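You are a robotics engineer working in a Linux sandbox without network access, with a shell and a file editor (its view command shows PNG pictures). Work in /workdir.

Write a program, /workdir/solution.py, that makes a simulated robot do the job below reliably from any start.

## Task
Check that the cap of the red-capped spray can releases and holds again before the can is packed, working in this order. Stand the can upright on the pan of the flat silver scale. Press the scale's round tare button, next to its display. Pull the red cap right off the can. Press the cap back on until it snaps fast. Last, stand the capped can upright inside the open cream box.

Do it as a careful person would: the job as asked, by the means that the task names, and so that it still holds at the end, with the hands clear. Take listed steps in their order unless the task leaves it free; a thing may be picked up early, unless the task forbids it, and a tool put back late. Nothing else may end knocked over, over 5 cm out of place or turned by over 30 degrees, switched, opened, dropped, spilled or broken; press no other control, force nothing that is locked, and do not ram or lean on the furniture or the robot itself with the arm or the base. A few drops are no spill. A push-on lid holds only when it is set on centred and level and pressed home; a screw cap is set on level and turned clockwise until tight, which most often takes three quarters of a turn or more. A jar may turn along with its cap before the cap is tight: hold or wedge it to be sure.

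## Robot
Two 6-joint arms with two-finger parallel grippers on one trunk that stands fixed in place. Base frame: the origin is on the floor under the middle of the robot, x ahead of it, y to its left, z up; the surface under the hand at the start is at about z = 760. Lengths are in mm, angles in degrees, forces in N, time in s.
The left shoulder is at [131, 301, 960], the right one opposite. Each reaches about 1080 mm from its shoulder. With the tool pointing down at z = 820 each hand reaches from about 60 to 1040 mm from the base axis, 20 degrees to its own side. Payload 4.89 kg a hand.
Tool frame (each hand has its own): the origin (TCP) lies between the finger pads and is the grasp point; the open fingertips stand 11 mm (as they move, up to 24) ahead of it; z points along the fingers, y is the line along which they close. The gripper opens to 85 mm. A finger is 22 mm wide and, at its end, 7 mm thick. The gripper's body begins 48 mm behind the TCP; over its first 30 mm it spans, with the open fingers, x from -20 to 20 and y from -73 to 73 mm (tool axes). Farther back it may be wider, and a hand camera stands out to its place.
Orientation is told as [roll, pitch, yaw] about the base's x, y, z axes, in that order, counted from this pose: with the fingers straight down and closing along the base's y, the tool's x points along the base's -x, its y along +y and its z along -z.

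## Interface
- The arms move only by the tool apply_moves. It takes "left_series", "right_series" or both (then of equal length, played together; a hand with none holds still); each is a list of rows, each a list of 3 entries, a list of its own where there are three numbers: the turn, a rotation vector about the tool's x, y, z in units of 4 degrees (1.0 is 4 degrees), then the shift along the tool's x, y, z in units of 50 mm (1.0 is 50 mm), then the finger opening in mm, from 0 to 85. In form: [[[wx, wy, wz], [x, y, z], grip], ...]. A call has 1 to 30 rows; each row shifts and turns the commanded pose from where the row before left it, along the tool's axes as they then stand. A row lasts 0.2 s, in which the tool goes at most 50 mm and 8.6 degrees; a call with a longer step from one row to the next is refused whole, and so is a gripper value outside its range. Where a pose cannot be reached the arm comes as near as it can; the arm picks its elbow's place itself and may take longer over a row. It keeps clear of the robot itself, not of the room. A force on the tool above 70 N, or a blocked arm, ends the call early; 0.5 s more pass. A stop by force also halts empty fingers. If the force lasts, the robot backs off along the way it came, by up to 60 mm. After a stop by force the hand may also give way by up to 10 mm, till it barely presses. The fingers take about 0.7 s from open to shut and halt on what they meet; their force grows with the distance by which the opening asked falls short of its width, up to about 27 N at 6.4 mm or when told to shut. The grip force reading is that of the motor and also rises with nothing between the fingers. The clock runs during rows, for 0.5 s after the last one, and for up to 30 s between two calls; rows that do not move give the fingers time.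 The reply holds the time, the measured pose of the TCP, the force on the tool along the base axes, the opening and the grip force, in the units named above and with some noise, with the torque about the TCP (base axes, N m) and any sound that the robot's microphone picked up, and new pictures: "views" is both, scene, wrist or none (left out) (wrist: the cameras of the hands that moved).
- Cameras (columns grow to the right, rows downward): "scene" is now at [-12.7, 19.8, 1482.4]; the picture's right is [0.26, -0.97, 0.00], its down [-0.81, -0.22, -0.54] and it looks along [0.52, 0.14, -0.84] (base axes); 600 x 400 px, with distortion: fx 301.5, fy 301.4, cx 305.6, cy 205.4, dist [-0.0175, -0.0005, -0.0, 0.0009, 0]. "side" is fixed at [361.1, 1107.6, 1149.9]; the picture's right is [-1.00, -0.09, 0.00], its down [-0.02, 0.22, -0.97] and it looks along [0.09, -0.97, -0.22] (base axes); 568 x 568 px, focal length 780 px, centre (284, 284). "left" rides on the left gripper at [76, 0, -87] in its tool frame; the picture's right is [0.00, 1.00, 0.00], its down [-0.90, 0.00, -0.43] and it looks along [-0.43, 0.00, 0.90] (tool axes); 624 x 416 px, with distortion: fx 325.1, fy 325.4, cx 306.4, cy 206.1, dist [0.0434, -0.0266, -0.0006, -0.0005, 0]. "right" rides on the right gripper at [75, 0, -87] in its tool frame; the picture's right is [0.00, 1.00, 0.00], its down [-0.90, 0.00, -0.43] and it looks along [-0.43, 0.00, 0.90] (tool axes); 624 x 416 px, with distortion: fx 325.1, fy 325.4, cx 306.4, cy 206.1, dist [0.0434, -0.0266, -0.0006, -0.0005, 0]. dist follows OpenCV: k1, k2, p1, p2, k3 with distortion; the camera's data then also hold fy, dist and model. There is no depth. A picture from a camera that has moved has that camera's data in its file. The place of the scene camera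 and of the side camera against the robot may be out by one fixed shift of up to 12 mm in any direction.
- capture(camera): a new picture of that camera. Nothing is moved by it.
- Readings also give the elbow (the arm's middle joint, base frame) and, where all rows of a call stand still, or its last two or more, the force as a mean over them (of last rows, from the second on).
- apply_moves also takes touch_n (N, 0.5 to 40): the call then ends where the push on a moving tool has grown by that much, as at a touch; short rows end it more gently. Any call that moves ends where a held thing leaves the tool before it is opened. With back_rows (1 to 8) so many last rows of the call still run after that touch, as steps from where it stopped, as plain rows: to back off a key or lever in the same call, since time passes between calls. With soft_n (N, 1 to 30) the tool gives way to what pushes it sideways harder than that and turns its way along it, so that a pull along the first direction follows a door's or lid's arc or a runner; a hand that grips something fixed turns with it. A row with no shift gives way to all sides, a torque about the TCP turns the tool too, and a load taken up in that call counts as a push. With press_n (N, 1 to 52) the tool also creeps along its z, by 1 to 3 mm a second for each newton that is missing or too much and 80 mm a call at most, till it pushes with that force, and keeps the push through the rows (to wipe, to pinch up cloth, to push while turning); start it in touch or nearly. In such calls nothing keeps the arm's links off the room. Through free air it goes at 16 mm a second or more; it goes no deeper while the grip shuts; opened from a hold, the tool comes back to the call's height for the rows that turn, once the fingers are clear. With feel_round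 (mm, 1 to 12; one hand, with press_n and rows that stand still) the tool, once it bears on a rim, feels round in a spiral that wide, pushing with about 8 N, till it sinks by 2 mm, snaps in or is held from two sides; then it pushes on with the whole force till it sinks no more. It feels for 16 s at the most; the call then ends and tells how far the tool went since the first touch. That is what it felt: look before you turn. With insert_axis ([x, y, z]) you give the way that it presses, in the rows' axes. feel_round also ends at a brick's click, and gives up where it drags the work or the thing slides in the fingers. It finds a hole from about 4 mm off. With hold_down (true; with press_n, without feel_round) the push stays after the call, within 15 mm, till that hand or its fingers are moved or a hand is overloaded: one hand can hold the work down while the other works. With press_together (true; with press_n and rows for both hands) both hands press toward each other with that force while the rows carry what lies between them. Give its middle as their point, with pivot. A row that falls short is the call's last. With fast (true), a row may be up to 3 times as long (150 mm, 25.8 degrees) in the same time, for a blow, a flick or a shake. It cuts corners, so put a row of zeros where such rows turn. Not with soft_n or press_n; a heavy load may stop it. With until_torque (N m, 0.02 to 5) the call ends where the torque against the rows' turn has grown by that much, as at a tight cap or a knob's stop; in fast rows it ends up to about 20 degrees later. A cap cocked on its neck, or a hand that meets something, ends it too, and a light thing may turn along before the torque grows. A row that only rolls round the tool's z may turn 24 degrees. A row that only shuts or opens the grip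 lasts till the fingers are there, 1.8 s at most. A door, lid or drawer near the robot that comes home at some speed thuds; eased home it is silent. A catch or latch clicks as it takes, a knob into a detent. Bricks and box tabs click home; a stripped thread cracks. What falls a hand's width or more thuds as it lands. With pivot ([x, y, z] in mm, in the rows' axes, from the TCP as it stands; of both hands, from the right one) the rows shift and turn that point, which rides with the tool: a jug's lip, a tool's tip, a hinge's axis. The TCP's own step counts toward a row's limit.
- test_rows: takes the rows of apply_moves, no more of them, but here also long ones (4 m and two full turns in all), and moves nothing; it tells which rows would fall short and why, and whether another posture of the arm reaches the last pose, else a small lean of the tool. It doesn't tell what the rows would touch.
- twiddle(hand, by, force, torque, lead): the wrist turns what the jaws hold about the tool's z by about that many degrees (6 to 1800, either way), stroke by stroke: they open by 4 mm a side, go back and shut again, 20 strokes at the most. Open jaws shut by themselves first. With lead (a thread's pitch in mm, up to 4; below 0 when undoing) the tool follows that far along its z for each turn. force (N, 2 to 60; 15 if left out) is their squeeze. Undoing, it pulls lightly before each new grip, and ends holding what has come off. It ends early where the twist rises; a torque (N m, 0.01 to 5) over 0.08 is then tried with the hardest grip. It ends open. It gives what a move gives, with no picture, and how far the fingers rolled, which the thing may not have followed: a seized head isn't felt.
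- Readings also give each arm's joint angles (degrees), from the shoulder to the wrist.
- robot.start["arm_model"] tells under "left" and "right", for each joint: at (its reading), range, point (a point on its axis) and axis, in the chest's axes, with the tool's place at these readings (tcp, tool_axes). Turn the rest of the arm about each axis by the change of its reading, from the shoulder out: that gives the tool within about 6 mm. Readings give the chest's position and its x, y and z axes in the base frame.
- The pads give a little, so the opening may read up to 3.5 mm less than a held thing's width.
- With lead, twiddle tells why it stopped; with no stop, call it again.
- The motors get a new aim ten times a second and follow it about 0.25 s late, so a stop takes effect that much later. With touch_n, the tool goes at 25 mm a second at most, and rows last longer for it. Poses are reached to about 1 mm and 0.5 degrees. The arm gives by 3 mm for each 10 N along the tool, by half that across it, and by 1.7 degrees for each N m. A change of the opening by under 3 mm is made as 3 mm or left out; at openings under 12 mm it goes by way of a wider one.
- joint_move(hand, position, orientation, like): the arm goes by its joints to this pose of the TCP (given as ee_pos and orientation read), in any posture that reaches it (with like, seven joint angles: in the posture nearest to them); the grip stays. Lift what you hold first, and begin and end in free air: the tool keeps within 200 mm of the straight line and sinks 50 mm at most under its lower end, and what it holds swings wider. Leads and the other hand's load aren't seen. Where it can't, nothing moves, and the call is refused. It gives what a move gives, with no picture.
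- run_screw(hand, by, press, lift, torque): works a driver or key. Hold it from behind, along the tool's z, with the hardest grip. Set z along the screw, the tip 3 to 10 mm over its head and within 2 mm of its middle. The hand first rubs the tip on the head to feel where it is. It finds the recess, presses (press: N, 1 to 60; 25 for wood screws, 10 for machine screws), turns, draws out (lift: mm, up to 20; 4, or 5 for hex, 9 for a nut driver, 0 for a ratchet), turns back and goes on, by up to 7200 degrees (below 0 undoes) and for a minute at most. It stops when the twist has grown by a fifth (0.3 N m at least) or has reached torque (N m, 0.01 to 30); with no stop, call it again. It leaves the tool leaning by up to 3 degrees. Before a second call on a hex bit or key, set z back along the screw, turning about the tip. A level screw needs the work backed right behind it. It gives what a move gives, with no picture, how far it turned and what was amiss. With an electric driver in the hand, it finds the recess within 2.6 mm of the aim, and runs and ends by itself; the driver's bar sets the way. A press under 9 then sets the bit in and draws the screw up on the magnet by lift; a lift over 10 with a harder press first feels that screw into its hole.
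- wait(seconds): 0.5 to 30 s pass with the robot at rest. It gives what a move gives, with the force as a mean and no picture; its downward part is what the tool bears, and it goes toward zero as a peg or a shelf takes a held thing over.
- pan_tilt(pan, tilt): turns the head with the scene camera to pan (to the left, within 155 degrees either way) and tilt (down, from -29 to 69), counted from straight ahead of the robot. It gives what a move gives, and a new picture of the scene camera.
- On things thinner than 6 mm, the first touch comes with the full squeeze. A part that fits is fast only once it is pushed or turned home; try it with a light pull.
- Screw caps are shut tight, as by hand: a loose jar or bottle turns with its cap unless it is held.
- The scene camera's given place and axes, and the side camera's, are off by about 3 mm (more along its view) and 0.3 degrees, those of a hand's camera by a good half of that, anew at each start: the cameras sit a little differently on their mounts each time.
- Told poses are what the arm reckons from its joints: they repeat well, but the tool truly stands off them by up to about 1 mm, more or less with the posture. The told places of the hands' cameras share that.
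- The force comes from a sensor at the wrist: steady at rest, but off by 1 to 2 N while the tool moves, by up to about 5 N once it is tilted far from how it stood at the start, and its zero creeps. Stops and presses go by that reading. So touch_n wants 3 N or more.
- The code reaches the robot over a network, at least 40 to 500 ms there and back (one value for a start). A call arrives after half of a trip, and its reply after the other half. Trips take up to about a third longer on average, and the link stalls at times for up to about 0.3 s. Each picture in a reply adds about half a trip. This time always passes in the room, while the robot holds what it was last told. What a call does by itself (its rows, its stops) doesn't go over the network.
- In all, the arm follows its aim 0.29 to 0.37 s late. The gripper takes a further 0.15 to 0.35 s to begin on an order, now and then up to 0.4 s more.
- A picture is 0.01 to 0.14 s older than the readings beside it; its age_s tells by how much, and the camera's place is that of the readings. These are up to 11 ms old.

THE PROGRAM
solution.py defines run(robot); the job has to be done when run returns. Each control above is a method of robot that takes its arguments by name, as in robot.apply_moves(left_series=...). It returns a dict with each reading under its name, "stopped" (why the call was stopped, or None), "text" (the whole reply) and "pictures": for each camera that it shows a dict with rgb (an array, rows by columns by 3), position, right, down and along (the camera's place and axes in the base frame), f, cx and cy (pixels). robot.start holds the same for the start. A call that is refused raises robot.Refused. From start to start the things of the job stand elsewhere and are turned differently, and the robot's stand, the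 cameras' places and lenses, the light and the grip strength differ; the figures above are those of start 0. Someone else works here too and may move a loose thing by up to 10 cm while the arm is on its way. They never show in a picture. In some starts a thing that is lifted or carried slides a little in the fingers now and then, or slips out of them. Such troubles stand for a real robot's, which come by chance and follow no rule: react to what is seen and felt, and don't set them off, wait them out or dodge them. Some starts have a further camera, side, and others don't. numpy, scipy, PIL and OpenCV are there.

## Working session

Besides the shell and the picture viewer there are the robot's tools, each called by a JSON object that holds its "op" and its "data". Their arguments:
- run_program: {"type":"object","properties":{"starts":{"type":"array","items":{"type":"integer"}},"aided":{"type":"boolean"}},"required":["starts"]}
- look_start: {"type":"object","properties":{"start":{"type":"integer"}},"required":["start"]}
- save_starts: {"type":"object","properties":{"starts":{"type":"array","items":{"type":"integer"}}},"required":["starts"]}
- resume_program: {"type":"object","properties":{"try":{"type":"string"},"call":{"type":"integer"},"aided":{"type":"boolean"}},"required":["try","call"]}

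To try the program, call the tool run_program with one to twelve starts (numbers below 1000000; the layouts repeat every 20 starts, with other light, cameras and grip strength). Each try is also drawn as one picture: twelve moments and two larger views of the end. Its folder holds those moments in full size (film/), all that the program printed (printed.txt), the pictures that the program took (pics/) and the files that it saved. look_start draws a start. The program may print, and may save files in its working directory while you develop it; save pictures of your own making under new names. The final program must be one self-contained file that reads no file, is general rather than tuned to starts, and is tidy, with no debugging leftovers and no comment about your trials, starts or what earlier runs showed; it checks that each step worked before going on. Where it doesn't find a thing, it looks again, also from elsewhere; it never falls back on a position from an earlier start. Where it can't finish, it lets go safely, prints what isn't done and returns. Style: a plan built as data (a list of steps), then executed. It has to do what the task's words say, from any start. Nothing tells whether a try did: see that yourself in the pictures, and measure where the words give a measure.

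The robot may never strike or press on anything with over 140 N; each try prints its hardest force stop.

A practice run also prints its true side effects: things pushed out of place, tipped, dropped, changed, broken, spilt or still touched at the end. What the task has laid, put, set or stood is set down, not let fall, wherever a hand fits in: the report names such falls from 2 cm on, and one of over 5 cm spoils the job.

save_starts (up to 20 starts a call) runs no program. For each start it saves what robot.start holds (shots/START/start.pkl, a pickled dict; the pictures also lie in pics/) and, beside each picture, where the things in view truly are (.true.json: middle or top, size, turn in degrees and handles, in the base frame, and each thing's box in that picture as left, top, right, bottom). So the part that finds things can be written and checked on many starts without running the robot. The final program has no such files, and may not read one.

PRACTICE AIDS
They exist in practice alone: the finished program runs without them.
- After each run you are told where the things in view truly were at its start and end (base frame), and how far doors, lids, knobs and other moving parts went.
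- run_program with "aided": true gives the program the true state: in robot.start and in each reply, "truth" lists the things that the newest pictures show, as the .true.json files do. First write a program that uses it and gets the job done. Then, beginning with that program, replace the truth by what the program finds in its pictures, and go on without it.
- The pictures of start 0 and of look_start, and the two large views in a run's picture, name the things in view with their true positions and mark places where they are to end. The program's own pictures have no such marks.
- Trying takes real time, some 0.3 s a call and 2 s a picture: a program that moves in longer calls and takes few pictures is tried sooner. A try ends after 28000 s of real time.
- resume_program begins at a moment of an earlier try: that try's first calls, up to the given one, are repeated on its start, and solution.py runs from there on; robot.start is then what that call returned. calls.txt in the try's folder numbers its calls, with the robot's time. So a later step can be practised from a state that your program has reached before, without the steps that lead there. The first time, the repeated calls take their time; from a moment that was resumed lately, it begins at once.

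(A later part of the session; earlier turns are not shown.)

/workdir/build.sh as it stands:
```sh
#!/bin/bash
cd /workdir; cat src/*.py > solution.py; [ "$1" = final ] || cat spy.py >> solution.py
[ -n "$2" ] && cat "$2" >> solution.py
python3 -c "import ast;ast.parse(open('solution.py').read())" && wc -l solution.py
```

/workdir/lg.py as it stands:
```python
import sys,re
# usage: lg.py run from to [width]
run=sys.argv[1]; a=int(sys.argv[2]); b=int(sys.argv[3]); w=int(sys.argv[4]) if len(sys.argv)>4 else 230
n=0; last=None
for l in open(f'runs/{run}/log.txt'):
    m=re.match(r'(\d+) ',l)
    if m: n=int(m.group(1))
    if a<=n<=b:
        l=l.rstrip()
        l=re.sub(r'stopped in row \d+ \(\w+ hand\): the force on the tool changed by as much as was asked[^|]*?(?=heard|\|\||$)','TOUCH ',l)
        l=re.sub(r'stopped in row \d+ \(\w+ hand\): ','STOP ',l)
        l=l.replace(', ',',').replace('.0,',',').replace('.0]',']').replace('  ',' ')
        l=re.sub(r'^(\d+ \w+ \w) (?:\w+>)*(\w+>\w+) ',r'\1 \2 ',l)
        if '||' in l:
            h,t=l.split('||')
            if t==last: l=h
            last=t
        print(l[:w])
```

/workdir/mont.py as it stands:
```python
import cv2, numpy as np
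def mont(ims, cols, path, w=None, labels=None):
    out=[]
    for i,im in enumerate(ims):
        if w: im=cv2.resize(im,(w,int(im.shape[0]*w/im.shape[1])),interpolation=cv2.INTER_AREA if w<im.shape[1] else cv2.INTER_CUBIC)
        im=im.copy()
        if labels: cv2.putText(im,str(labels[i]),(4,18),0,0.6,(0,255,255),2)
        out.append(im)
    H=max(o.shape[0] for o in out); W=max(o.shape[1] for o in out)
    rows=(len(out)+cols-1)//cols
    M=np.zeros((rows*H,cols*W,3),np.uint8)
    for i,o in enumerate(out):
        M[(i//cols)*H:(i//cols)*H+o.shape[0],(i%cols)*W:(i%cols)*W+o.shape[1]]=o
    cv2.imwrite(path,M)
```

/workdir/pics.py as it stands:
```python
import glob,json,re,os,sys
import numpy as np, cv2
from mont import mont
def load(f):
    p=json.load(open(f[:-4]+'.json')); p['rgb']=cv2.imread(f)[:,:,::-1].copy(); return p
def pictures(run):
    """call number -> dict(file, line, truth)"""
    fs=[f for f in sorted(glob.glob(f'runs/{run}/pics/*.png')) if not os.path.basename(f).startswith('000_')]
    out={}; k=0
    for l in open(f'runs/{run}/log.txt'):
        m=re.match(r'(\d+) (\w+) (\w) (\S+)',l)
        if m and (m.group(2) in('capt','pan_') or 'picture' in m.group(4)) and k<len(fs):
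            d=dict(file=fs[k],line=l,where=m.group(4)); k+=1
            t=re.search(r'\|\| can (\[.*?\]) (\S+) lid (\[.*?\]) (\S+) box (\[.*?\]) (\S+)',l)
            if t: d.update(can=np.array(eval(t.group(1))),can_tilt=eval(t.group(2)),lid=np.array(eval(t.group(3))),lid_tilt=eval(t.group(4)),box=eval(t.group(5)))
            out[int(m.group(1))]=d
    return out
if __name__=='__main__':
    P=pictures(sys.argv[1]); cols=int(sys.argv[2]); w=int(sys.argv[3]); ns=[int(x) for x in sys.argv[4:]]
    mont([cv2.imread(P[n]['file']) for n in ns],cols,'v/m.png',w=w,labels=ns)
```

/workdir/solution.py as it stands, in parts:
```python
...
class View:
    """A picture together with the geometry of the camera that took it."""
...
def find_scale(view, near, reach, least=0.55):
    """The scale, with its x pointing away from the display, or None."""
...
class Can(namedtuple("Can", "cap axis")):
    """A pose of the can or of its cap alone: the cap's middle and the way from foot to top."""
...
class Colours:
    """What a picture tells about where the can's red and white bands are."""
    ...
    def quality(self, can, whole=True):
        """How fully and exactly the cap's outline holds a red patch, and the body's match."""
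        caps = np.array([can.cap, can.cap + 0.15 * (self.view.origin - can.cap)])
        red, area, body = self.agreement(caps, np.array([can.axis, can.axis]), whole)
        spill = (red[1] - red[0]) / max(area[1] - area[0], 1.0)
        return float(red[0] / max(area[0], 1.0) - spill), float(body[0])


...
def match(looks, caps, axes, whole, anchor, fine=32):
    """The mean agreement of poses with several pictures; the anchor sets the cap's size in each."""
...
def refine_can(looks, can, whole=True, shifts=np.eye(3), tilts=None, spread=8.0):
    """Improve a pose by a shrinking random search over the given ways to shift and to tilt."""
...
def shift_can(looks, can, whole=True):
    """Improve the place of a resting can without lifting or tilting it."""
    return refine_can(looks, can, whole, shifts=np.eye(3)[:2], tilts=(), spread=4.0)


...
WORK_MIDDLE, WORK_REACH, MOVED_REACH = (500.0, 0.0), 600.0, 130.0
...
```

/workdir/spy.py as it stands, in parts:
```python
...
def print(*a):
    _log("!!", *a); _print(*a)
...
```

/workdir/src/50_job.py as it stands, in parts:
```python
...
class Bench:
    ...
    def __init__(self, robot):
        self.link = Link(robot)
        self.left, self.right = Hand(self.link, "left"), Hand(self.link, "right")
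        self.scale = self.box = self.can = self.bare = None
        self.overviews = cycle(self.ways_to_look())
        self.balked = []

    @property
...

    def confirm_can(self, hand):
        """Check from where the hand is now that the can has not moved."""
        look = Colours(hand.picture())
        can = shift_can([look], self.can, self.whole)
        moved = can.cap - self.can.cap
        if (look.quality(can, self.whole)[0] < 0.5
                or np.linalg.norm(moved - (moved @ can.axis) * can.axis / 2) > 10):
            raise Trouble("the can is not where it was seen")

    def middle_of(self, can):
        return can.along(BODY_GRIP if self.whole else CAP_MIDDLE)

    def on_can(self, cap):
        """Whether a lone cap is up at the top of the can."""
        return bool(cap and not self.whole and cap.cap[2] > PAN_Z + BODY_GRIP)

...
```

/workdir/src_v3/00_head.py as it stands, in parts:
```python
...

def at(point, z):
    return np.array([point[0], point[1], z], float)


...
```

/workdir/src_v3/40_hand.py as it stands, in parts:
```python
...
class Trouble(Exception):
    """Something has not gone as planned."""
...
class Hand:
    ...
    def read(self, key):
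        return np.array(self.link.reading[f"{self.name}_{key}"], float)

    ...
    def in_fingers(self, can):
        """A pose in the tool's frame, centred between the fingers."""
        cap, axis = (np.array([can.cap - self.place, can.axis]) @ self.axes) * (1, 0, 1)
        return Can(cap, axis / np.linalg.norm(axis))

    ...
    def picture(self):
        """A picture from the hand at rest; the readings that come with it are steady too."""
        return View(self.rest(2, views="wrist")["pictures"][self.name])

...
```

View /workdir/v/m.png

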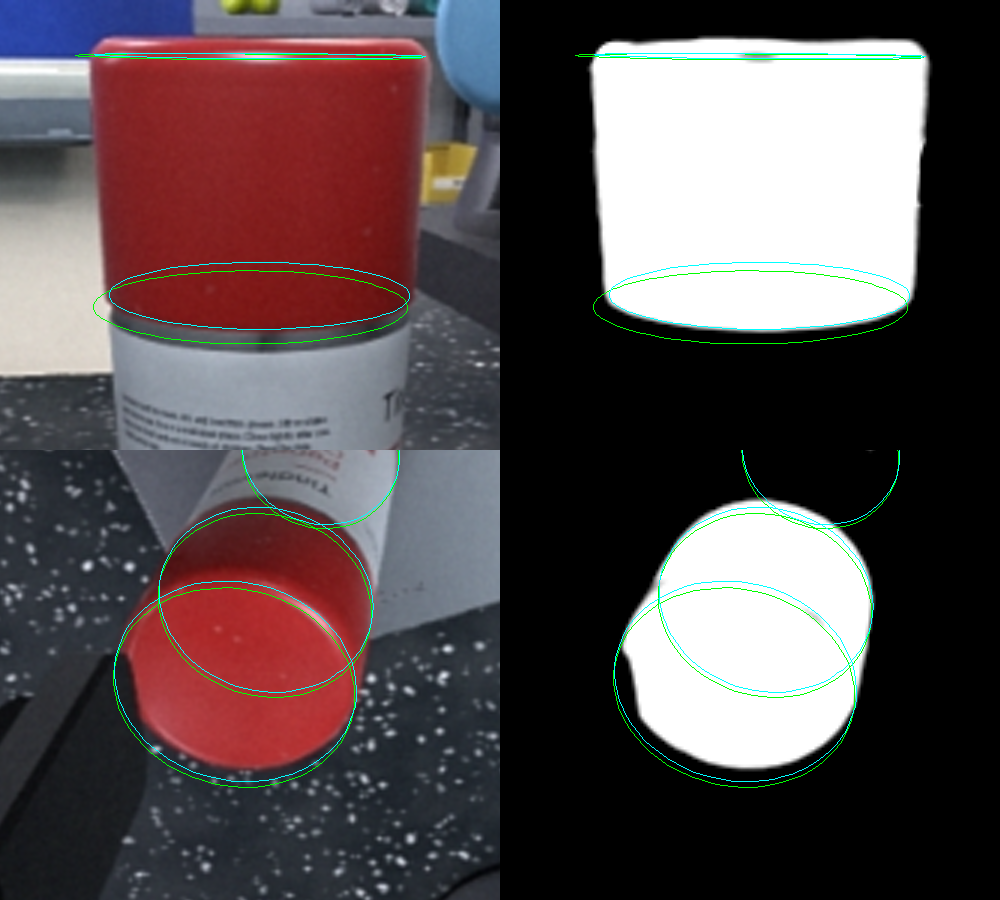

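```bash
cd /workdir && cat > t_conf.py <<'EOF'
import sys, re, glob, numpy as np, cv2
from solution import *
from pics import pictures, load
for d in sorted(sum([glob.glob(f'runs/{a}*') for a in sys.argv[1:]],[])):
    run=d[5:]; P=pictures(run); last=None; out=[]; prev=''
    for l in open(d+'/log.txt'):
        m=re.match(r'(\d+) ',l)
        if m:
            n=int(m.group(1)); prev=l
            if 'confirm_can' in l and n in P and len(out)<9:
                L=Colours(View(load(P[n]['file'])))
                old=shift_can([L],last); new=refine_can([L],last,tilts=(),spread=4.0)
                mv=new.cap-last.cap; s=last.cap-L.view.origin; s/=np.linalg.norm(s)
                out.append(f'{n}: {np.linalg.norm(old.cap-last.cap):.1f} q{L.quality(old)[0]:.2f} -> x{np.linalg.norm(mv-(mv@s)*s):.1f} a{mv@s:.1f} q{L.quality(new)[0]:.2f}')
        m=re.search(r'refine_can xy Can(\[.*?\]) ax(\[.*?\])',l)
        if m and 'look_at' in prev: last=Can(np.array(eval(m.group(1))),np.array(eval(m.group(2)),float))
    print(run); print('   '+'\n   '.join(out))
EOF
python3 t_conf.py 024
```

```text
024_start20
   14: 2.4 q0.90 -> x2.9 a3.3 q0.89
   16: 2.4 q0.85 -> x2.9 a0.6 q0.87
   49: 8.1 q0.70 -> x3.9 a3.4 q0.84
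   56: 2.5 q0.90 -> x2.6 a1.5 q0.89
   58: 2.2 q0.88 -> x1.6 a-0.8 q0.87
   96: 0.5 q0.88 -> x0.1 a3.3 q0.88
   98: 0.4 q0.89 -> x0.5 a0.7 q0.88
024_start21
   14: 1.0 q0.93 -> x1.1 a2.1 q0.91
   16: 0.7 q0.68 -> x7.2 a12.9 q0.50
   49: 3.4 q0.83 -> x2.2 a1.0 q0.86
   56: 2.7 q0.88 -> x2.7 a1.6 q0.86
   58: 3.3 q0.81 -> x3.0 a1.2 q0.81
   96: 1.0 q0.85 -> x1.6 a3.8 q0.83
   98: 1.7 q0.82 -> x1.6 a-0.4 q0.83
024_start22
   14: 0.5 q0.93 -> x0.2 a2.2 q0.93
   16: 0.6 q0.94 -> x0.5 a2.0 q0.92
   49: 4.6 q0.69 -> x3.5 a0.9 q0.80
   56: 4.1 q0.87 -> x3.4 a3.3 q0.86
   58: 4.5 q0.88 -> x3.8 a3.3 q0.86
   93: 0.7 q0.88 -> x0.8 a2.7 q0.85
   95: 0.8 q0.90 -> x0.7 a-0.5 q0.90
024_start23
   14: 0.4 q0.94 -> x0.5 a2.9 q0.94
   16: 0.5 q0.75 -> x4.3 a8.2 q0.65
   33: 0.2 q0.93 -> x0.4 a3.3 q0.93
   35: 0.7 q0.75 -> x4.3 a8.5 q0.64
   68: 4.0 q0.85 -> x1.7 a2.4 q0.85
   75: 5.4 q0.84 -> x4.8 a2.7 q0.84
   77: 4.7 q0.80 -> x4.5 a1.3 q0.89
   116: 1.2 q0.87 -> x1.0 a-0.6 q0.87
   118: 1.5 q0.78 -> x0.8 a-3.1 q0.87
024_start24
   14: 0.8 q0.92 -> x1.1 a4.5 q0.94
   16: 1.3 q0.86 -> x1.6 a4.0 q0.90
   49: 4.9 q0.89 -> x2.0 a3.3 q0.85
   56: 3.9 q0.89 -> x3.0 a2.6 q0.88
   58: 4.3 q0.83 -> x3.2 a2.2 q0.88
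   95: 0.7 q0.90 -> x0.7 a0.1 q0.90
   97: 0.4 q0.84 -> x1.0 a-0.9 q0.89
024_start25
   14: 0.4 q0.94 -> x0.8 a1.9 q0.93
   16: 0.4 q0.92 -> x0.7 a1.5 q0.89
   49: 6.0 q0.73 -> x3.8 a2.9 q0.82
   56: 3.7 q0.92 -> x3.7 a-0.3 q0.91
   58: 3.2 q0.88 -> x3.1 a-1.8 q0.93
   94: 0.2 q0.92 -> x0.3 a0.6 q0.92
   96: 0.5 q0.88 -> x0.8 a-0.7 q0.93
024_start26
   14: 0.6 q0.94 -> x0.6 a0.5 q0.93
   16: 0.3 q0.91 -> x0.3 a-0.6 q0.92
   49: 2.0 q0.89 -> x2.4 a-1.5 q0.86
   56: 1.6 q0.91 -> x1.3 a-0.5 q0.92
   58: 2.4 q0.88 -> x2.0 a0.5 q0.90
   94: 0.9 q0.91 -> x0.9 a0.1 q0.90
   96: 0.7 q0.88 -> x0.7 a-0.4 q0.88
024_start27
   14: 0.8 q0.87 -> x1.5 a7.5 q0.92
   16: 0.9 q0.76 -> x3.0 a6.9 q0.84
   49: 10.7 q0.75 -> x3.7 a7.5 q0.84
   60: 10.5 q0.76 -> x3.2 a7.8 q0.85
   71: 10.9 q0.75 -> x3.3 a8.3 q0.85
   82: 10.5 q0.80 -> x3.4 a7.5 q0.85
   93: 10.1 q0.80 -> x3.4 a7.1 q0.85
   104: 11.1 q0.76 -> x3.9 a7.8 q0.84
   115: 10.6 q0.74 -> x3.6 a7.6 q0.84
024_start28
   14: 1.9 q0.93 -> x1.9 a0.2 q0.92
   16: 1.6 q0.74 -> x1.9 a0.2 q0.74
   49: 6.3 q0.89 -> x4.9 a2.6 q0.85
   56: 5.9 q0.90 -> x5.5 a-1.9 q0.89
   58: 5.4 q0.90 -> x4.2 a-3.5 q0.92
   95: 0.4 q0.89 -> x0.3 a1.8 q0.87
   97: 0.2 q0.90 -> x0.1 a0.0 q0.90
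024_start29
   14: 1.1 q0.86 -> x0.8 a-3.1 q0.94
   16: 1.3 q0.72 -> x2.2 a0.3 q0.72
   49: 3.5 q0.78 -> x3.4 a-4.9 q0.84
   56: 3.6 q0.87 -> x3.7 a-0.4 q0.91
   58: 4.1 q0.80 -> x4.2 a0.2 q0.84
   98: 1.5 q0.88 -> x1.0 a-2.2 q0.91
   100: 1.1 q0.82 -> x0.9 a-3.6 q0.90
   126: 5.1 q0.99 -> x5.2 a3.8 q0.96
   128: 7.9 q0.97 -> x7.5 a2.1 q0.95
```

```bash
cd /workdir && python3 - <<'EOF'
p='src/50_job.py'
s=open(p).read()
old=s[s.index("    def confirm_can(self, hand):"):s.index("    def middle_of(self, can):")]
new='''    def confirm_can(self, hand):
        """Check from where the hand is now that the can has not moved.

        One picture is vague along its sight and along the can, and no two cameras quite agree.
        """
        look = Colours(hand.picture())
        can = shift_can([look], self.can, self.whole)
        moved = can.cap - self.can.cap
        for vague in (can.axis, unit(can.cap - look.view.origin)):
            moved -= (moved @ vague) * vague / 2
        if look.quality(can, self.whole)[0] < 0.4 or np.linalg.norm(moved) > self.leeway:
            self.leeway = min(self.leeway + 1.5, 16.0)
            raise Trouble("the can is not where it was seen")

'''
s=s.replace(old,new)
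s=s.replace("        self.balked = []\n","        self.balked, self.leeway = [], 10.0\n")
open(p,'w').write(s)
p='src/00_head.py'
s=open(p).read()
s=s.replace('''def at(point, z):''','''def unit(vector):
    return vector / np.linalg.norm(vector)


def at(point, z):''')
open(p,'w').write(s)
p='src/40_hand.py'
s=open(p).read()
s=s.replace("return Can(cap, axis / np.linalg.norm(axis))","return Can(cap, unit(axis))")
open(p,'w').write(s)
EOF
python3 lg.py 024_start29 88 202 170
```

```text
88 appl r look_at>picture t183 [465.3,-419.4,1195.9] [-0.1,-0.2,-0.1] F [0.3,-0.6,0.2] g 84.7 0.0
   = find_box Flat(549.6,-404.2,90.3 s0.99)
89 test r can_travel>can_reach t-1 None None F None g None None
90 appl r look_at>travel t187 [427.9,194.7,1082.2] [0.3,0.1,54.4] F [0.2,-0.4,-0.3] g 84.7 0.0
91 appl r look_at>picture t189 [428,194.3,1082.4] [0.3,0,54.3] F [0.2,-0.4,-0.5] g 84.7 0.0
92 appl r look_at>travel t190 [525.2,123.7,1080.7] [0.1,-0.3,54.4] F [0.6,0.1,-0.3] g 84.7 0.0
93 appl r look_at>picture t192 [525.4,123.7,1080.5] [-0.1,-0.3,54.4] F [0.3,-0.1,0.4] g 84.7 0.0
   = find_can Can[519.8,217.8,934.8] ax[-0.01,-0.01,1] [[0.95,0.76],[0.95,0.72]]
   = refine_can xy Can[521.4,220.4,931] ax[0,0,1] [[0.89,0.75],[0.85,0.71]]
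94 test r can_travel>can_reach t-1 None None F None g None None
95 test r can_travel>can_reach t-1 None None F None g None None
96 appl r grasp>travel t197 [520.9,220.3,1029.7] [-0.1,0.2,54.2] F [0.5,-0.3,-0.1] g 84.7 0.1
97 appl r grasp>travel t198 [521.6,220.8,1002.9] [0,0.1,54.2] F [0.5,-0.2,0.1] g 84.7 0.0
98 appl r confirm_can>picture t199 [521.8,220.7,1002.9] [0,0,54.2] F [0.5,0.1,0.1] g 84.7 0.0
   = refine_can xy Can[521.3,218.9,931] ax[0,0,1] [[0.88,0.53]]
99 appl r fetch>grasp t203 [520.9,220.8,928] [0,0,54.2] F [0.4,0,-0.2] g 84.7 0.3
100 appl r confirm_can>picture t204 [520.9,220.8,928.2] [0,0,54.2] F [0.8,0.2,0.3] g 84.7 0.0
   = refine_can xy Can[521.1,219.3,931] ax[0,0,1] [[0.82,0.55]]
101 appl r take>set_fingers t207 [521.1,220.9,928.4] [0,0,54.2] F [1.2,0.4,-0.1] g 64.7 32.8
102 appl r take>picture t208 [521.1,220.9,928.4] [-0.1,0,54.2] F [1.1,0.5,0] g 64.7 32.2
   = refine_can xy Can[521,220.7,926.5] ax[-0,0,1] [[0.77,0]]
103 appl r fetch>lift t211 [522,220.1,977.4] [0,0,54.2] F [0.7,-0.4,-4] g 64.7 32.7
104 appl r check_load>picture t212 [522,220.2,977.5] [0,0,54.2] F [0.7,-0.3,-3.5] g 64.7 32.8
   = refine_can xy Can[521.9,220,975.9] ax[0,0,1] [[0.79,0]]
105 appl r lift_into_box>hold_at t215 [528.6,80.2,977.6] [0.4,-0.1,54.2] F [0.3,-0.1,-0.6] g 0.0 15.4 STOP the held thing left the tool; the commanded pose is now the mea
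!! stand the can in the box: the right hand lost what it held
106 appl r regroup>withdraw t216 [528.4,80.2,1029.8] [-0.1,-0.3,54.2] F [0.2,-0.5,-0.5] g 0.0 24.1
107 wait r regroup t219 [528.1,80.1,1030.1] [-0.1,-0.3,54.2] F [0.4,-0.5,-0.4] g 0.0 24.0
108 test r can_travel>can_reach t-1 None None F None g None None
109 appl r look_at>travel t223 [459.4,-406.6,1198.1] [0.1,0.2,1.9] F [0.6,-0.1,-0.4] g 85.3 0.0
110 appl r look_at>picture t224 [459.7,-406.7,1198.2] [-0.1,0.3,1.9] F [0.1,-0.2,-0.1] g 85.3 0.1
   = find_box Flat(549.9,-404.4,90.2 s1.00)
111 test r can_travel>can_reach t-1 None None F None g None None
112 appl r look_at>travel t228 [445.7,79.7,1080.5] [-0.5,0,46.8] F [0.1,-0.6,0] g 85.3 0.0
113 appl r look_at>picture t229 [445.6,79.5,1080.5] [-0.4,-0.2,46.8] F [0.4,-0.3,0.1] g 85.3 0.2
114 appl r look_at>travel t231 [533.4,-2.8,1079.2] [0.4,0.1,46.8] F [0.6,0,-0.1] g 85.3 0.1
115 appl r look_at>picture t232 [533.2,-2.7,1079.3] [0.2,0.1,46.8] F [0.3,0.2,-0.2] g 85.3 0.0
   = find_can Can[547.2,-77.2,796] ax[0.05,-1,0.07] [[0.85,0.92],[0.86,0.91]]
   = refine_can xy Can[547.7,-76.3,793] ax[0.05,-1,0] [[0.81,0.9],[0.82,0.91]]
116 test r can_travel>can_reach t-1 None None F None g None None
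117 appl r look_at>travel t236 [427.2,-26.7,1079.1] [0.1,-0.2,40.8] F [0.6,0,0.1] g 85.3 0.1
118 appl r look_at>picture t237 [427.1,-26.7,1079.3] [0.2,0,40.8] F [0.2,0.1,-0.1] g 85.3 0.1
119 appl r look_at>travel t239 [506.2,-118.7,1080.5] [-0.1,-0.2,40.3] F [-0.2,0,-0.1] g 85.3 0.1
120 appl r look_at>picture t240 [505.5,-118.1,1080.5] [-0.3,-0.1,40.3] F [0.4,-0.2,0.1] g 85.3 0.0
   = find_can Can[546.8,-76.2,798.1] ax[0.05,-1,0.04] [[0.92,0.9],[0.85,0.91]]
   = refine_can xy Can[548.2,-75.2,793] ax[0.05,-1,0] [[0.83,0.89],[0.79,0.91]]
121 appl r park>travel t246 [431.4,-549.9,1150.4] [0.1,-0.1,0.2] F [0.6,0.1,0.1] g 85.3 0.0
122 test l can_travel>can_reach t-1 None None F None g None None
123 test l can_travel>can_reach t-1 None None F None g None None
124 appl l grasp>travel t251 [544.2,-4.9,1029.3] [0.2,-5.3,92.9] F [0,0.2,-0.4] g 85.3 0.0
125 appl l grasp>travel t253 [545.2,-4.9,868.7] [-0.3,-4.6,93] F [0,-0.2,0] g 85.3 0.0
126 appl l confirm_can>picture t254 [545.4,-4.9,868.4] [-0.3,-4.6,93] F [-0.2,-0.4,-0.2] g 85.3 0.0
   = refine_can xy Can[543.8,-75.8,793] ax[0.05,-1,0] [[0.79,0.91]]
127 appl l stand_up>grasp t258 [544.9,-3.7,792.7] [0.2,-5.1,93] F [-0.1,-0.3,0.1] g 85.3 0.2
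128 appl l confirm_can>picture t259 [544.8,-3.8,792.7] [0.2,-5.1,93] F [-0.5,-0.4,0] g 85.3 0.1
   = refine_can xy Can[542.9,-69.2,793] ax[0.05,-1,0] [[0.97,0.26]]
129 appl l take>set_fingers t262 [544.5,-4,793] [0.2,-5.1,93] F [0,-0.1,0.2] g 66.4 32.4
130 appl l take>picture t263 [544.5,-4,793] [0.2,-5.1,93] F [-0.1,-0.2,0.1] g 66.4 31.8
   = refine_can xy Can[548.3,-75.2,793.9] ax[0.05,-1,-0] [[0.48,0]]
131 appl l stand_up>lift t266 [544.7,-3.9,860.8] [-0.2,-5.1,93] F [-0.1,-0.2,-3.9] g 66.4 31.8
132 appl l check_load>picture t267 [544.7,-3.9,860.7] [-0.2,-5.1,93] F [-0.2,-0.2,-3.9] g 66.4 32.8
   = refine_can xy Can[548.4,-75.1,862] ax[0.05,-1,-0] [[0.48,0]]
133 test l free_spot>can_reach t-1 None None F None g None None
134 appl l make_ready>stand_up t270 [544.3,-4.2,910] [0.3,-5,93] F [-0.2,0,-3.9] g 66.4 32.7
135 appl l make_ready>stand_up t274 [360.2,40.5,909.3] [-0.2,-5.1,23] F [0.5,-0.3,-3.1] g 66.4 33.0
136 appl l make_ready>stand_up t276 [360.3,39.6,909.2] [-0.2,-5,23.6] F [0,-0.5,-3.4] g 66.4 32.7
137 appl l make_ready>stand_up t280 [360.6,40.1,909.7] [1.1,84.9,24.4] F [4.2,-4.8,1.2] g 66.4 32.6
138 appl l stand_up>let_go t286 [359.5,40.1,843.3] [0.7,84.8,23.9] F [4.2,-4.4,1.4] g 66.1 31.3 TOUCH 
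139 appl l let_go>set_fingers t287 [359.6,40,842.8] [0.7,84.8,23.9] F [4.5,-4.5,4.5] g 84.7 0.0
140 appl l let_go>withdraw t289 [427.9,69.1,842.9] [0.8,84.8,24.1] F [4.2,-5,4.4] g 84.7 0.1
141 appl l let_go>withdraw t291 [429.5,69.8,1030.5] [0.8,84.6,24.1] F [4.2,-4.2,4.1] g 84.7 0.0
142 appl l park>travel t295 [431.9,550.8,1148.6] [-0.2,0.5,-0.4] F [-0.1,-0.5,-0.1] g 84.7 0.0
143 test r can_travel>can_reach t-1 None None F None g None None
144 appl r look_at>travel t299 [278.1,24.8,1079.6] [-0.3,0.1,56.8] F [0.7,0.1,-0.8] g 85.3 0.0
145 appl r look_at>picture t300 [279,25.2,1079.5] [-0.1,-0.2,56.9] F [0.3,-0.3,-0.4] g 85.3 0.0
146 appl r look_at>travel t302 [380,-41.3,1080.4] [0.4,0.1,56.9] F [0.2,-0.5,-0.2] g 85.3 0.1
147 appl r look_at>picture t303 [379.7,-41.2,1079.9] [0.1,0.2,56.9] F [0,-0.3,0] g 85.3 0.1
   = find_can Can[360.7,41.7,916.5] ax[-0.01,-0.01,1] [[0.94,0.8],[0.94,0.62]]
   = refine_can xy Can[361.9,43.7,913] ax[0,0,1] [[0.89,0.8],[0.86,0.62]]
148 test r can_travel>can_reach t-1 None None F None g None None
149 test r can_travel>can_reach t-1 None None F None g None None
150 appl r grasp>travel t308 [361.7,44.3,1030] [0,0.3,56.9] F [0.3,-0.3,-0.2] g 85.3 0.0
151 appl r grasp>travel t310 [362.1,43,985.4] [0,-0.4,56.9] F [0.4,-0.4,0.3] g 85.3 0.1
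152 appl r confirm_can>picture t311 [362.1,43,985.5] [0,-0.5,56.9] F [0.8,-0.1,0.1] g 85.3 0.0
   = refine_can xy Can[361.8,43,913] ax[0,0,1] [[0.85,0.6]]
153 appl r fetch>grasp t315 [362.4,44,909.8] [0.1,0.3,56.9] F [0.2,-0.3,0] g 85.3 0.0
154 appl r confirm_can>picture t316 [362.4,44,909.9] [0.1,0.3,56.9] F [0.3,0.2,-0.1] g 85.3 0.0
   = refine_can xy Can[361.8,43.1,913] ax[0,0,1] [[0.82,0.58]]
155 appl r take>set_fingers t319 [362.1,44.1,910.1] [0,0.3,56.9] F [-0.1,0.4,-0.3] g 64.7 33.0
156 appl r take>picture t320 [362.2,44.1,910.1] [0,0.3,56.9] F [-0.2,0.2,0.3] g 64.7 32.7
   = refine_can xy Can[362,43.8,909.5] ax[-0,-0,1] [[0.82,0]]
157 appl r fetch>lift t323 [361.3,43.4,977.9] [0.1,0.1,56.9] F [0.5,-0.5,-3.3] g 64.7 31.9
158 appl r check_load>picture t324 [361.3,43.4,977.8] [0.1,0.1,56.9] F [0.4,-0.6,-3.7] g 64.7 33.4
   = refine_can xy Can[361.1,43.1,952.9] ax[-0,-0,1] [[0.74,0]]
159 appl r check_grip>let_go t329 [361.9,43.7,934.3] [0.1,0.1,56.9] F [0.3,-0.2,-2.8] g 64.7 32.9 TOUCH 
160 appl r let_go>set_fingers t330 [361.9,43.7,934.4] [0.1,0.1,56.9] F [0.2,-0.4,0.3] g 85.3 0.1
161 appl r let_go>withdraw t332 [361.1,43.3,1030.2] [-0.3,-0.2,56.9] F [0.3,-0.7,-0.4] g 85.3 0.0
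!! stand the can in the box: the can has slid in the fingers
162 wait r regroup t335 [361,43.3,1030.1] [-0.3,-0.2,56.9] F [0.7,-0.6,0.1] g 85.3 0.1
163 test r can_travel>can_reach t-1 None None F None g None None
164 appl r look_at>travel t338 [459.6,-406.9,1197.1] [0.2,0.3,1.9] F [-0.3,0,0.4] g 85.3 0.1
165 appl r look_at>picture t340 [459.9,-407.1,1197.1] [0,0.3,2] F [0.3,0.2,-0.1] g 85.3 0.0
   = find_box Flat(549.9,-404.5,90.2 s1.00)
166 test r can_travel>can_reach t-1 None None F None g None None
167 appl r look_at>travel t344 [279.6,27.2,1079.2] [-0.3,0,56.7] F [0.4,-0.1,0] g 85.3 0.1
168 appl r look_at>picture t345 [280,27,1079.3] [-0.3,-0.1,56.6] F [0.3,-0.5,0] g 85.3 0.0
169 appl r look_at>travel t346 [379.4,-38.1,1079.5] [0.4,0.2,57.2] F [0.2,0.3,-0.1] g 85.3 0.1
170 appl r look_at>picture t348 [379.2,-37.8,1079.4] [0.1,0.2,57.1] F [0,-0.2,0] g 85.3 0.1
   = find_can Can[361,39.8,917.2] ax[-0.01,-0.01,1] [[0.95,0.8],[0.94,0.62]]
   = refine_can xy Can[362.4,42.2,913] ax[0,0,1] [[0.88,0.79],[0.85,0.61]]
171 test r can_travel>can_reach t-1 None None F None g None None
172 test r can_travel>can_reach t-1 None None F None g None None
173 appl r grasp>travel t353 [362.5,42.8,1030.7] [-0.2,0,57.1] F [0.8,-0.5,0.1] g 85.3 0.1
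174 appl r grasp>travel t355 [362.8,42.1,984.2] [0.3,0.2,56.6] F [0.2,-0.3,0.2] g 85.3 0.2
175 appl r confirm_can>picture t356 [362.7,41.9,984.4] [0.3,0.1,56.6] F [0.4,-0.2,0.1] g 85.3 0.0
   = refine_can xy Can[362.2,41.2,913] ax[0,0,1] [[0.87,0.61]]
176 appl r fetch>grasp t360 [362.5,42.6,910.2] [-0.1,-0.1,56.6] F [0.4,-0.3,0.7] g 85.3 0.1
177 appl r confirm_can>picture t361 [362.5,42.6,910.3] [-0.1,-0.1,56.6] F [0.4,-0.1,0.7] g 85.3 0.2
   = refine_can xy Can[362.1,41.5,913] ax[0,0,1] [[0.77,0.58]]
178 appl r take>set_fingers t364 [362.3,42.8,910.5] [-0.1,-0.1,56.6] F [0,-0.2,0.4] g 64.7 33.1
179 appl r take>picture t365 [362.3,42.8,910.5] [-0.1,-0.1,56.6] F [0.1,-0.1,0.6] g 64.7 32.6
   = refine_can xy Can[362.1,42.4,909.9] ax[-0,0,1] [[0.81,0]]
180 appl r fetch>lift t368 [362.1,42,977.9] [-0.1,-0.2,57.1] F [0.4,-0.5,-3.5] g 64.7 32.5
181 appl r check_load>picture t370 [362.1,41.9,977.8] [-0.1,-0.2,57.1] F [0.4,-0.4,-3.5] g 64.7 32.5
   = refine_can xy Can[361.9,41.5,976.3] ax[-0,-0,1] [[0.82,0]]
182 appl r lift_into_box>hold_at t373 [448.8,-161.9,978] [0.2,0.3,56.6] F [0.2,0.4,-3.1] g 64.7 32.4
183 appl r check_load>picture t375 [448.8,-161.7,978] [0.2,0.3,56.6] F [0.5,0.1,-3] g 64.7 32.3
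   = refine_can xy Can[448.6,-162.1,977.1] ax[0.01,0,1] [[0.79,0]]
184 appl r lift_into_box>hold_at t378 [446.2,-163.4,1137] [0.1,-0.5,56.6] F [0.4,-0.6,-3.4] g 64.7 32.6
185 appl r lift_into_box>hold_at t382 [552.3,-404.4,1137.9] [-0.1,0,0.7] F [0.3,-0.1,-2.5] g 64.7 33.0
186 appl r check_load>picture t383 [552.2,-404.2,1138] [-0.1,0.1,0.8] F [0.4,-0.3,-2.8] g 64.7 32.9
   = refine_can xy Can[551.8,-404.2,1137.1] ax[0,0,1] [[0.85,0]]
   = find_box Flat(547.3,-404.5,90.3 s0.73)
187 appl r lift_into_box>hold_at t387 [550.6,-404.3,1072.9] [0,-0.4,-0.2] F [0.2,-0.3,-2.6] g 64.7 32.4
188 appl r pack>hold_at t390 [550.1,-404.6,963.5] [0,0,0.3] F [0,-0.1,-2.9] g 64.7 32.6
189 appl r set_down>hold_at t392 [550.7,-404.6,926.2] [0,0.1,0.3] F [0.3,-0.4,-2.8] g 64.7 32.0
190 appl r set_down>hold_at t395 [550.6,-404.1,913.9] [-0.1,0,0.2] F [0.5,-0.6,-2.3] g 64.7 33.3 TOUCH 
191 appl r check_load>picture t396 [550.6,-404.1,913.9] [-0.1,0,0.2] F [0.3,-0.8,-3] g 64.7 32.8
   = refine_can xy Can[550.2,-404.1,914.5] ax[0,0,1] [[0.87,0]]
192 appl r set_down>set_fingers t398 [550.6,-404.1,914] [-0.1,0,0.2] F [0.3,-0.3,0.1] g 84.7 0.2
193 appl r set_down>withdraw t400 [550.1,-404.4,1029.8] [-0.1,0,0.2] F [0.5,-0.6,-0.1] g 84.7 0.1
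194 test r can_travel>can_reach t-1 None None F None g None None
195 appl r look_at>travel t403 [473.1,-466.7,1079.8] [-0.1,-0.3,76.6] F [0.6,-0.1,-0.1] g 84.7 0.0
196 appl r look_at>picture t405 [473.3,-466.6,1079.6] [0,-0.2,76.5] F [0.2,-0.1,-0.3] g 84.7 0.0
197 appl r look_at>travel t406 [590.8,-492.9,1080.1] [0,-0.2,77.1] F [-0.2,-0.7,-0.4] g 84.7 0.1
198 appl r look_at>picture t408 [590.6,-492.7,1080.6] [-0.2,-0.2,77] F [0.5,-0.7,-0.4] g 84.7 0.0
   = find_can Can[547.6,-401.9,919.7] ax[0,-0.02,1] [[0.95,0.72],[0.95,0.73]]
   = refine_can xy Can[547.9,-398.5,916] ax[0,0,1] [[0.89,0.69],[0.84,0.74]]
199 test r can_travel>can_reach t-1 None None F None g None None
200 appl r look_at>travel t413 [459.5,-407.1,1197] [-0.4,0.1,1.6] F [0.4,-0.6,-0.2] g 84.7 0.0
201 appl r look_at>picture t414 [459.6,-407.1,1197.1] [-0.4,0.2,1.8] F [0.5,-0.8,0.3] g 84.7 0.0
   = find_box Flat(549.8,-404.5,90.2 s1.00)
202 appl r park>travel t416 [429.3,-550.1,1149.3] [0.5,-0.4,-0.1] F [0.1,-0.5,0.2] g 84.7 0.0
!! Done: the capped can stands in the box.
```

```bash
cd /workdir && for s in 20 21 22 23 24 25 26 27 28 29; do echo $s $(grep -m3 -E "= (find_can|refine_can)" runs/024_start$s/log.txt | sed -E 's/ +=//; s/ax.*//' ); done; python3 lg.py 024_start23 17 36 170
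```

```text
20 find_can Can[299.9, 276.1, 914.2] find_can Can[309.0, 282.1, 911.2] refine_can xy Can[308.5, 282.0, 913.0]
21 find_can Can[303.3, -93.2, 906.4] find_can Can[305.9, -100.3, 912.5] refine_can xy Can[305.4, -101.5, 913.0]
22 find_can Can[427.8, -53.8, 916.0] find_can Can[424.3, -61.0, 912.4] refine_can xy Can[424.5, -61.7, 913.0]
23 find_can Can[368.8, 122.1, 907.7] find_can Can[362.6, 115.1, 911.8] refine_can xy Can[363.3, 114.8, 913.0]
24 find_can Can[337.4, 73.3, 910.7] find_can Can[329.4, 67.5, 909.9] refine_can xy Can[329.6, 67.6, 913.0]
25 find_can Can[547.1, 94.6, 915.5] find_can Can[536.6, 96.6, 912.9] refine_can xy Can[537.7, 96.2, 913.0]
26 find_can Can[352.0, -161.3, 912.5] find_can Can[350.6, -168.8, 914.4] refine_can xy Can[351.3, -170.5, 913.0]
27 find_can Can[433.1, -52.5, 918.7] find_can Can[428.2, -50.0, 907.1] refine_can xy Can[427.7, -49.5, 913.0]
28 find_can Can[292.8, 51.3, 911.1] find_can Can[298.4, 57.5, 913.9] refine_can xy Can[298.5, 55.8, 913.0]
29 find_can Can[464.3, 55.3, 922.1] find_can Can[460.9, 61.7, 917.0] refine_can xy Can[463.0, 59.9, 913.0]
17 appl l take>set_fingers t33 [363.1,114.8,910.3] [0.2,0,-44.8] F [0.5,0.2,0.4] g 65.5 29.8
18 appl l take>picture t34 [363.1,114.8,910.3] [0.2,0,-44.8] F [0.4,0.2,0.1] g 65.5 30.1
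   = refine_can xy Can[363.2,114.7,910.6] ax[-0,-0,1] [[0.94,0]]
19 appl l fetch>lift t37 [363.7,114.6,978] [-0.1,0.2,-45.4] F [0.8,-0.1,-0.7] g 29.2 2.1 STOP the held thing left the tool; the commanded pose is now the measured one
!! stand the can on the scale's pan: the left hand lost what it held
20 appl l regroup>withdraw t38 [363.4,114.8,1029.5] [-0.1,0.2,-45.4] F [0.7,-0.3,-0.4] g 0.0 24.6
21 wait l regroup t41 [363.4,114.8,1029.4] [-0.1,0.2,-45.4] F [0.4,-0.3,-0.1] g 0.0 24.5
22 appl l look_at_scale>travel t43 [413.3,318,1030.9] [0,0,0.2] F [0.7,0.1,0.2] g 84.8 0.0
23 appl l look_at_scale>picture t45 [413.2,317.8,1030.9] [0.2,0,0.1] F [0.6,-0.4,-0.3] g 84.8 0.1
   = find_scale Flat(498.7,317.8,0.0 s1.00)
24 test l can_travel>can_reach t-1 None None F None g None None
25 appl l look_at>travel t47 [349.5,212.9,1079.7] [0,0.1,-45.2] F [1,0.3,0.1] g 84.8 0.2
26 appl l look_at>picture t49 [349.6,213.1,1079.7] [-0.1,0.2,-45.1] F [1.1,0,0.1] g 84.8 0.0
27 appl l look_at>travel t50 [264.3,128.8,1080.3] [0.5,-0.1,-45] F [0.8,-0.4,-0.3] g 84.8 0.1
28 appl l look_at>picture t51 [264.4,128.8,1080.5] [0.2,-0.2,-45.1] F [0.4,0.1,-0.2] g 84.8 0.1
   = find_can Can[364.1,114.2,911.4] ax[-0.01,0.01,1] [[0.95,0.7],[0.95,0.81]]
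   = refine_can xy Can[364.4,114,913] ax[0,0,1] [[0.9,0.7],[0.94,0.78]]
29 test l can_travel>can_reach t-1 None None F None g None None
30 test l can_travel>can_reach t-1 None None F None g None None
31 appl l grasp>travel t57 [364.9,113.6,1029.1] [-0.4,-0.1,-45.6] F [-0.2,0.4,-0.1] g 84.8 0.1
32 appl l grasp>travel t58 [364.3,113.9,985.6] [0.1,0.1,-45.1] F [0.7,-0.5,0.7] g 84.8 0.0
33 appl l confirm_can>picture t60 [364.3,113.8,985.9] [0.1,0.1,-45.1] F [0.6,-0.1,0.4] g 84.8 0.1
   = refine_can xy Can[364.6,113.9,913] ax[0,0,1] [[0.93,0.49]]
34 appl l fetch>grasp t64 [364.8,114.1,910] [0.1,0.1,-45.1] F [0.8,0.1,0.3] g 84.8 0.0
35 appl l confirm_can>picture t65 [364.8,114,910.1] [0.1,0.1,-45.1] F [0.8,-0.2,0.3] g 84.8 0.1
   = refine_can xy Can[364.7,113.4,913] ax[0,0,1] [[0.75,0.6]]
36 appl l take>set_fingers t67 [364.9,114.1,910.3] [0.2,0.1,-45.1] F [0.4,0.5,2.7] g 65.5 29.8
```

```bash
cd /workdir && ./build.sh final && cat > t_sc.py <<'EOF'
import sys, re, glob, numpy as np, cv2, time
from solution import *
from pics import pictures, load
from mont import mont
ims=[]
for d in sorted(sum([glob.glob(f'runs/{a}*') for a in sys.argv[1:]],[])):
    run=d[5:]; P=pictures(run); last=None
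    for l in open(d+'/log.txt'):
        m=re.search(r'find_scale Flat\((.*?),(.*?),(.*?) ',l)
        if m: last=np.array([float(x) for x in m.groups()])
        m=re.match(r'(\d+) ',l)
        if m and 'stand_on_pan>check_grip' in l and int(m.group(1)) in P:
            p=load(P[int(m.group(1))]['file']); v=View(p); t=time.time()
            s=find_scale(v,last[:2],MOVED_REACH,0.3)
            print(run,last,s and np.round([s.x,s.y,s.yaw,s.score],2),round(time.time()-t,2)); ims.append(p['rgb'][:,:,::-1].copy())
mont(ims[:6],3,'v/m.png',w=400)
EOF
python3 t_sc.py 024
```

```text
1503 solution.pyTraceback (most recent call last):
  File "/workdir/t_sc.py", line 14, in <module>
    s=find_scale(v,last[:2],MOVED_REACH,0.3)
                   ~~~~^^^^
TypeError: 'NoneType' object is not subscriptable
```

View /workdir/v/m.png

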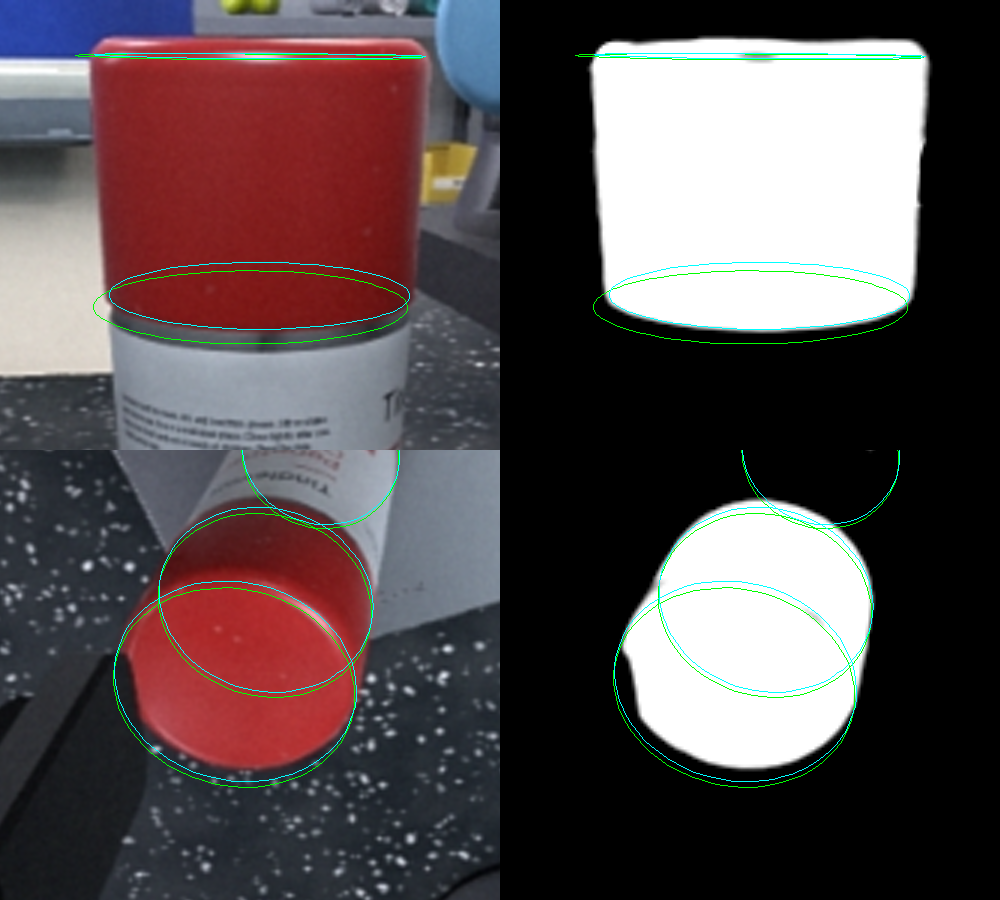

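```bash
cd /workdir && sed -i 's/find_scale Flat/find_scale +Flat/' t_sc.py && python3 t_sc.py 024
```

```text
024_start20 [4.985e+02 3.220e+02 2.000e-01] [5.1019e+02 3.2175e+02 2.6000e-01 5.9000e-01] 0.22
024_start21 [ 5.002e+02  3.206e+02 -1.000e-01] [ 499.48  320.23 -180.07    0.51] 0.21
024_start22 [4.975e+02 2.688e+02 1.000e-01] [ 496.41  268.86 -180.      0.51] 0.23
024_start23 [498.7 317.8   0. ] [ 497.1   317.52 -179.91    0.51] 0.22
024_start24 [549.  318.8   0. ] [ 5.4612e+02  3.1797e+02 -1.7979e+02  5.1000e-01] 0.23
024_start25 [547.  271.6   0. ] [ 5.4475e+02  2.7113e+02 -1.7990e+02  5.1000e-01] 0.22
024_start26 [5.515e+02 2.189e+02 1.000e-01] [ 5.5151e+02  2.1920e+02 -1.7991e+02  5.1000e-01] 0.21
024_start27 [4.930e+02 2.701e+02 2.000e-01] [ 4.9185e+02  2.6910e+02 -1.7982e+02  3.6000e-01] 0.22
024_start28 [5.004e+02 2.238e+02 1.000e-01] [ 5.0060e+02  2.2300e+02 -1.7968e+02  4.9000e-01] 0.24
024_start29 [5.017e+02 2.192e+02 2.000e-01] [ 5.0685e+02  2.1879e+02 -1.7981e+02  4.9000e-01] 0.24
```

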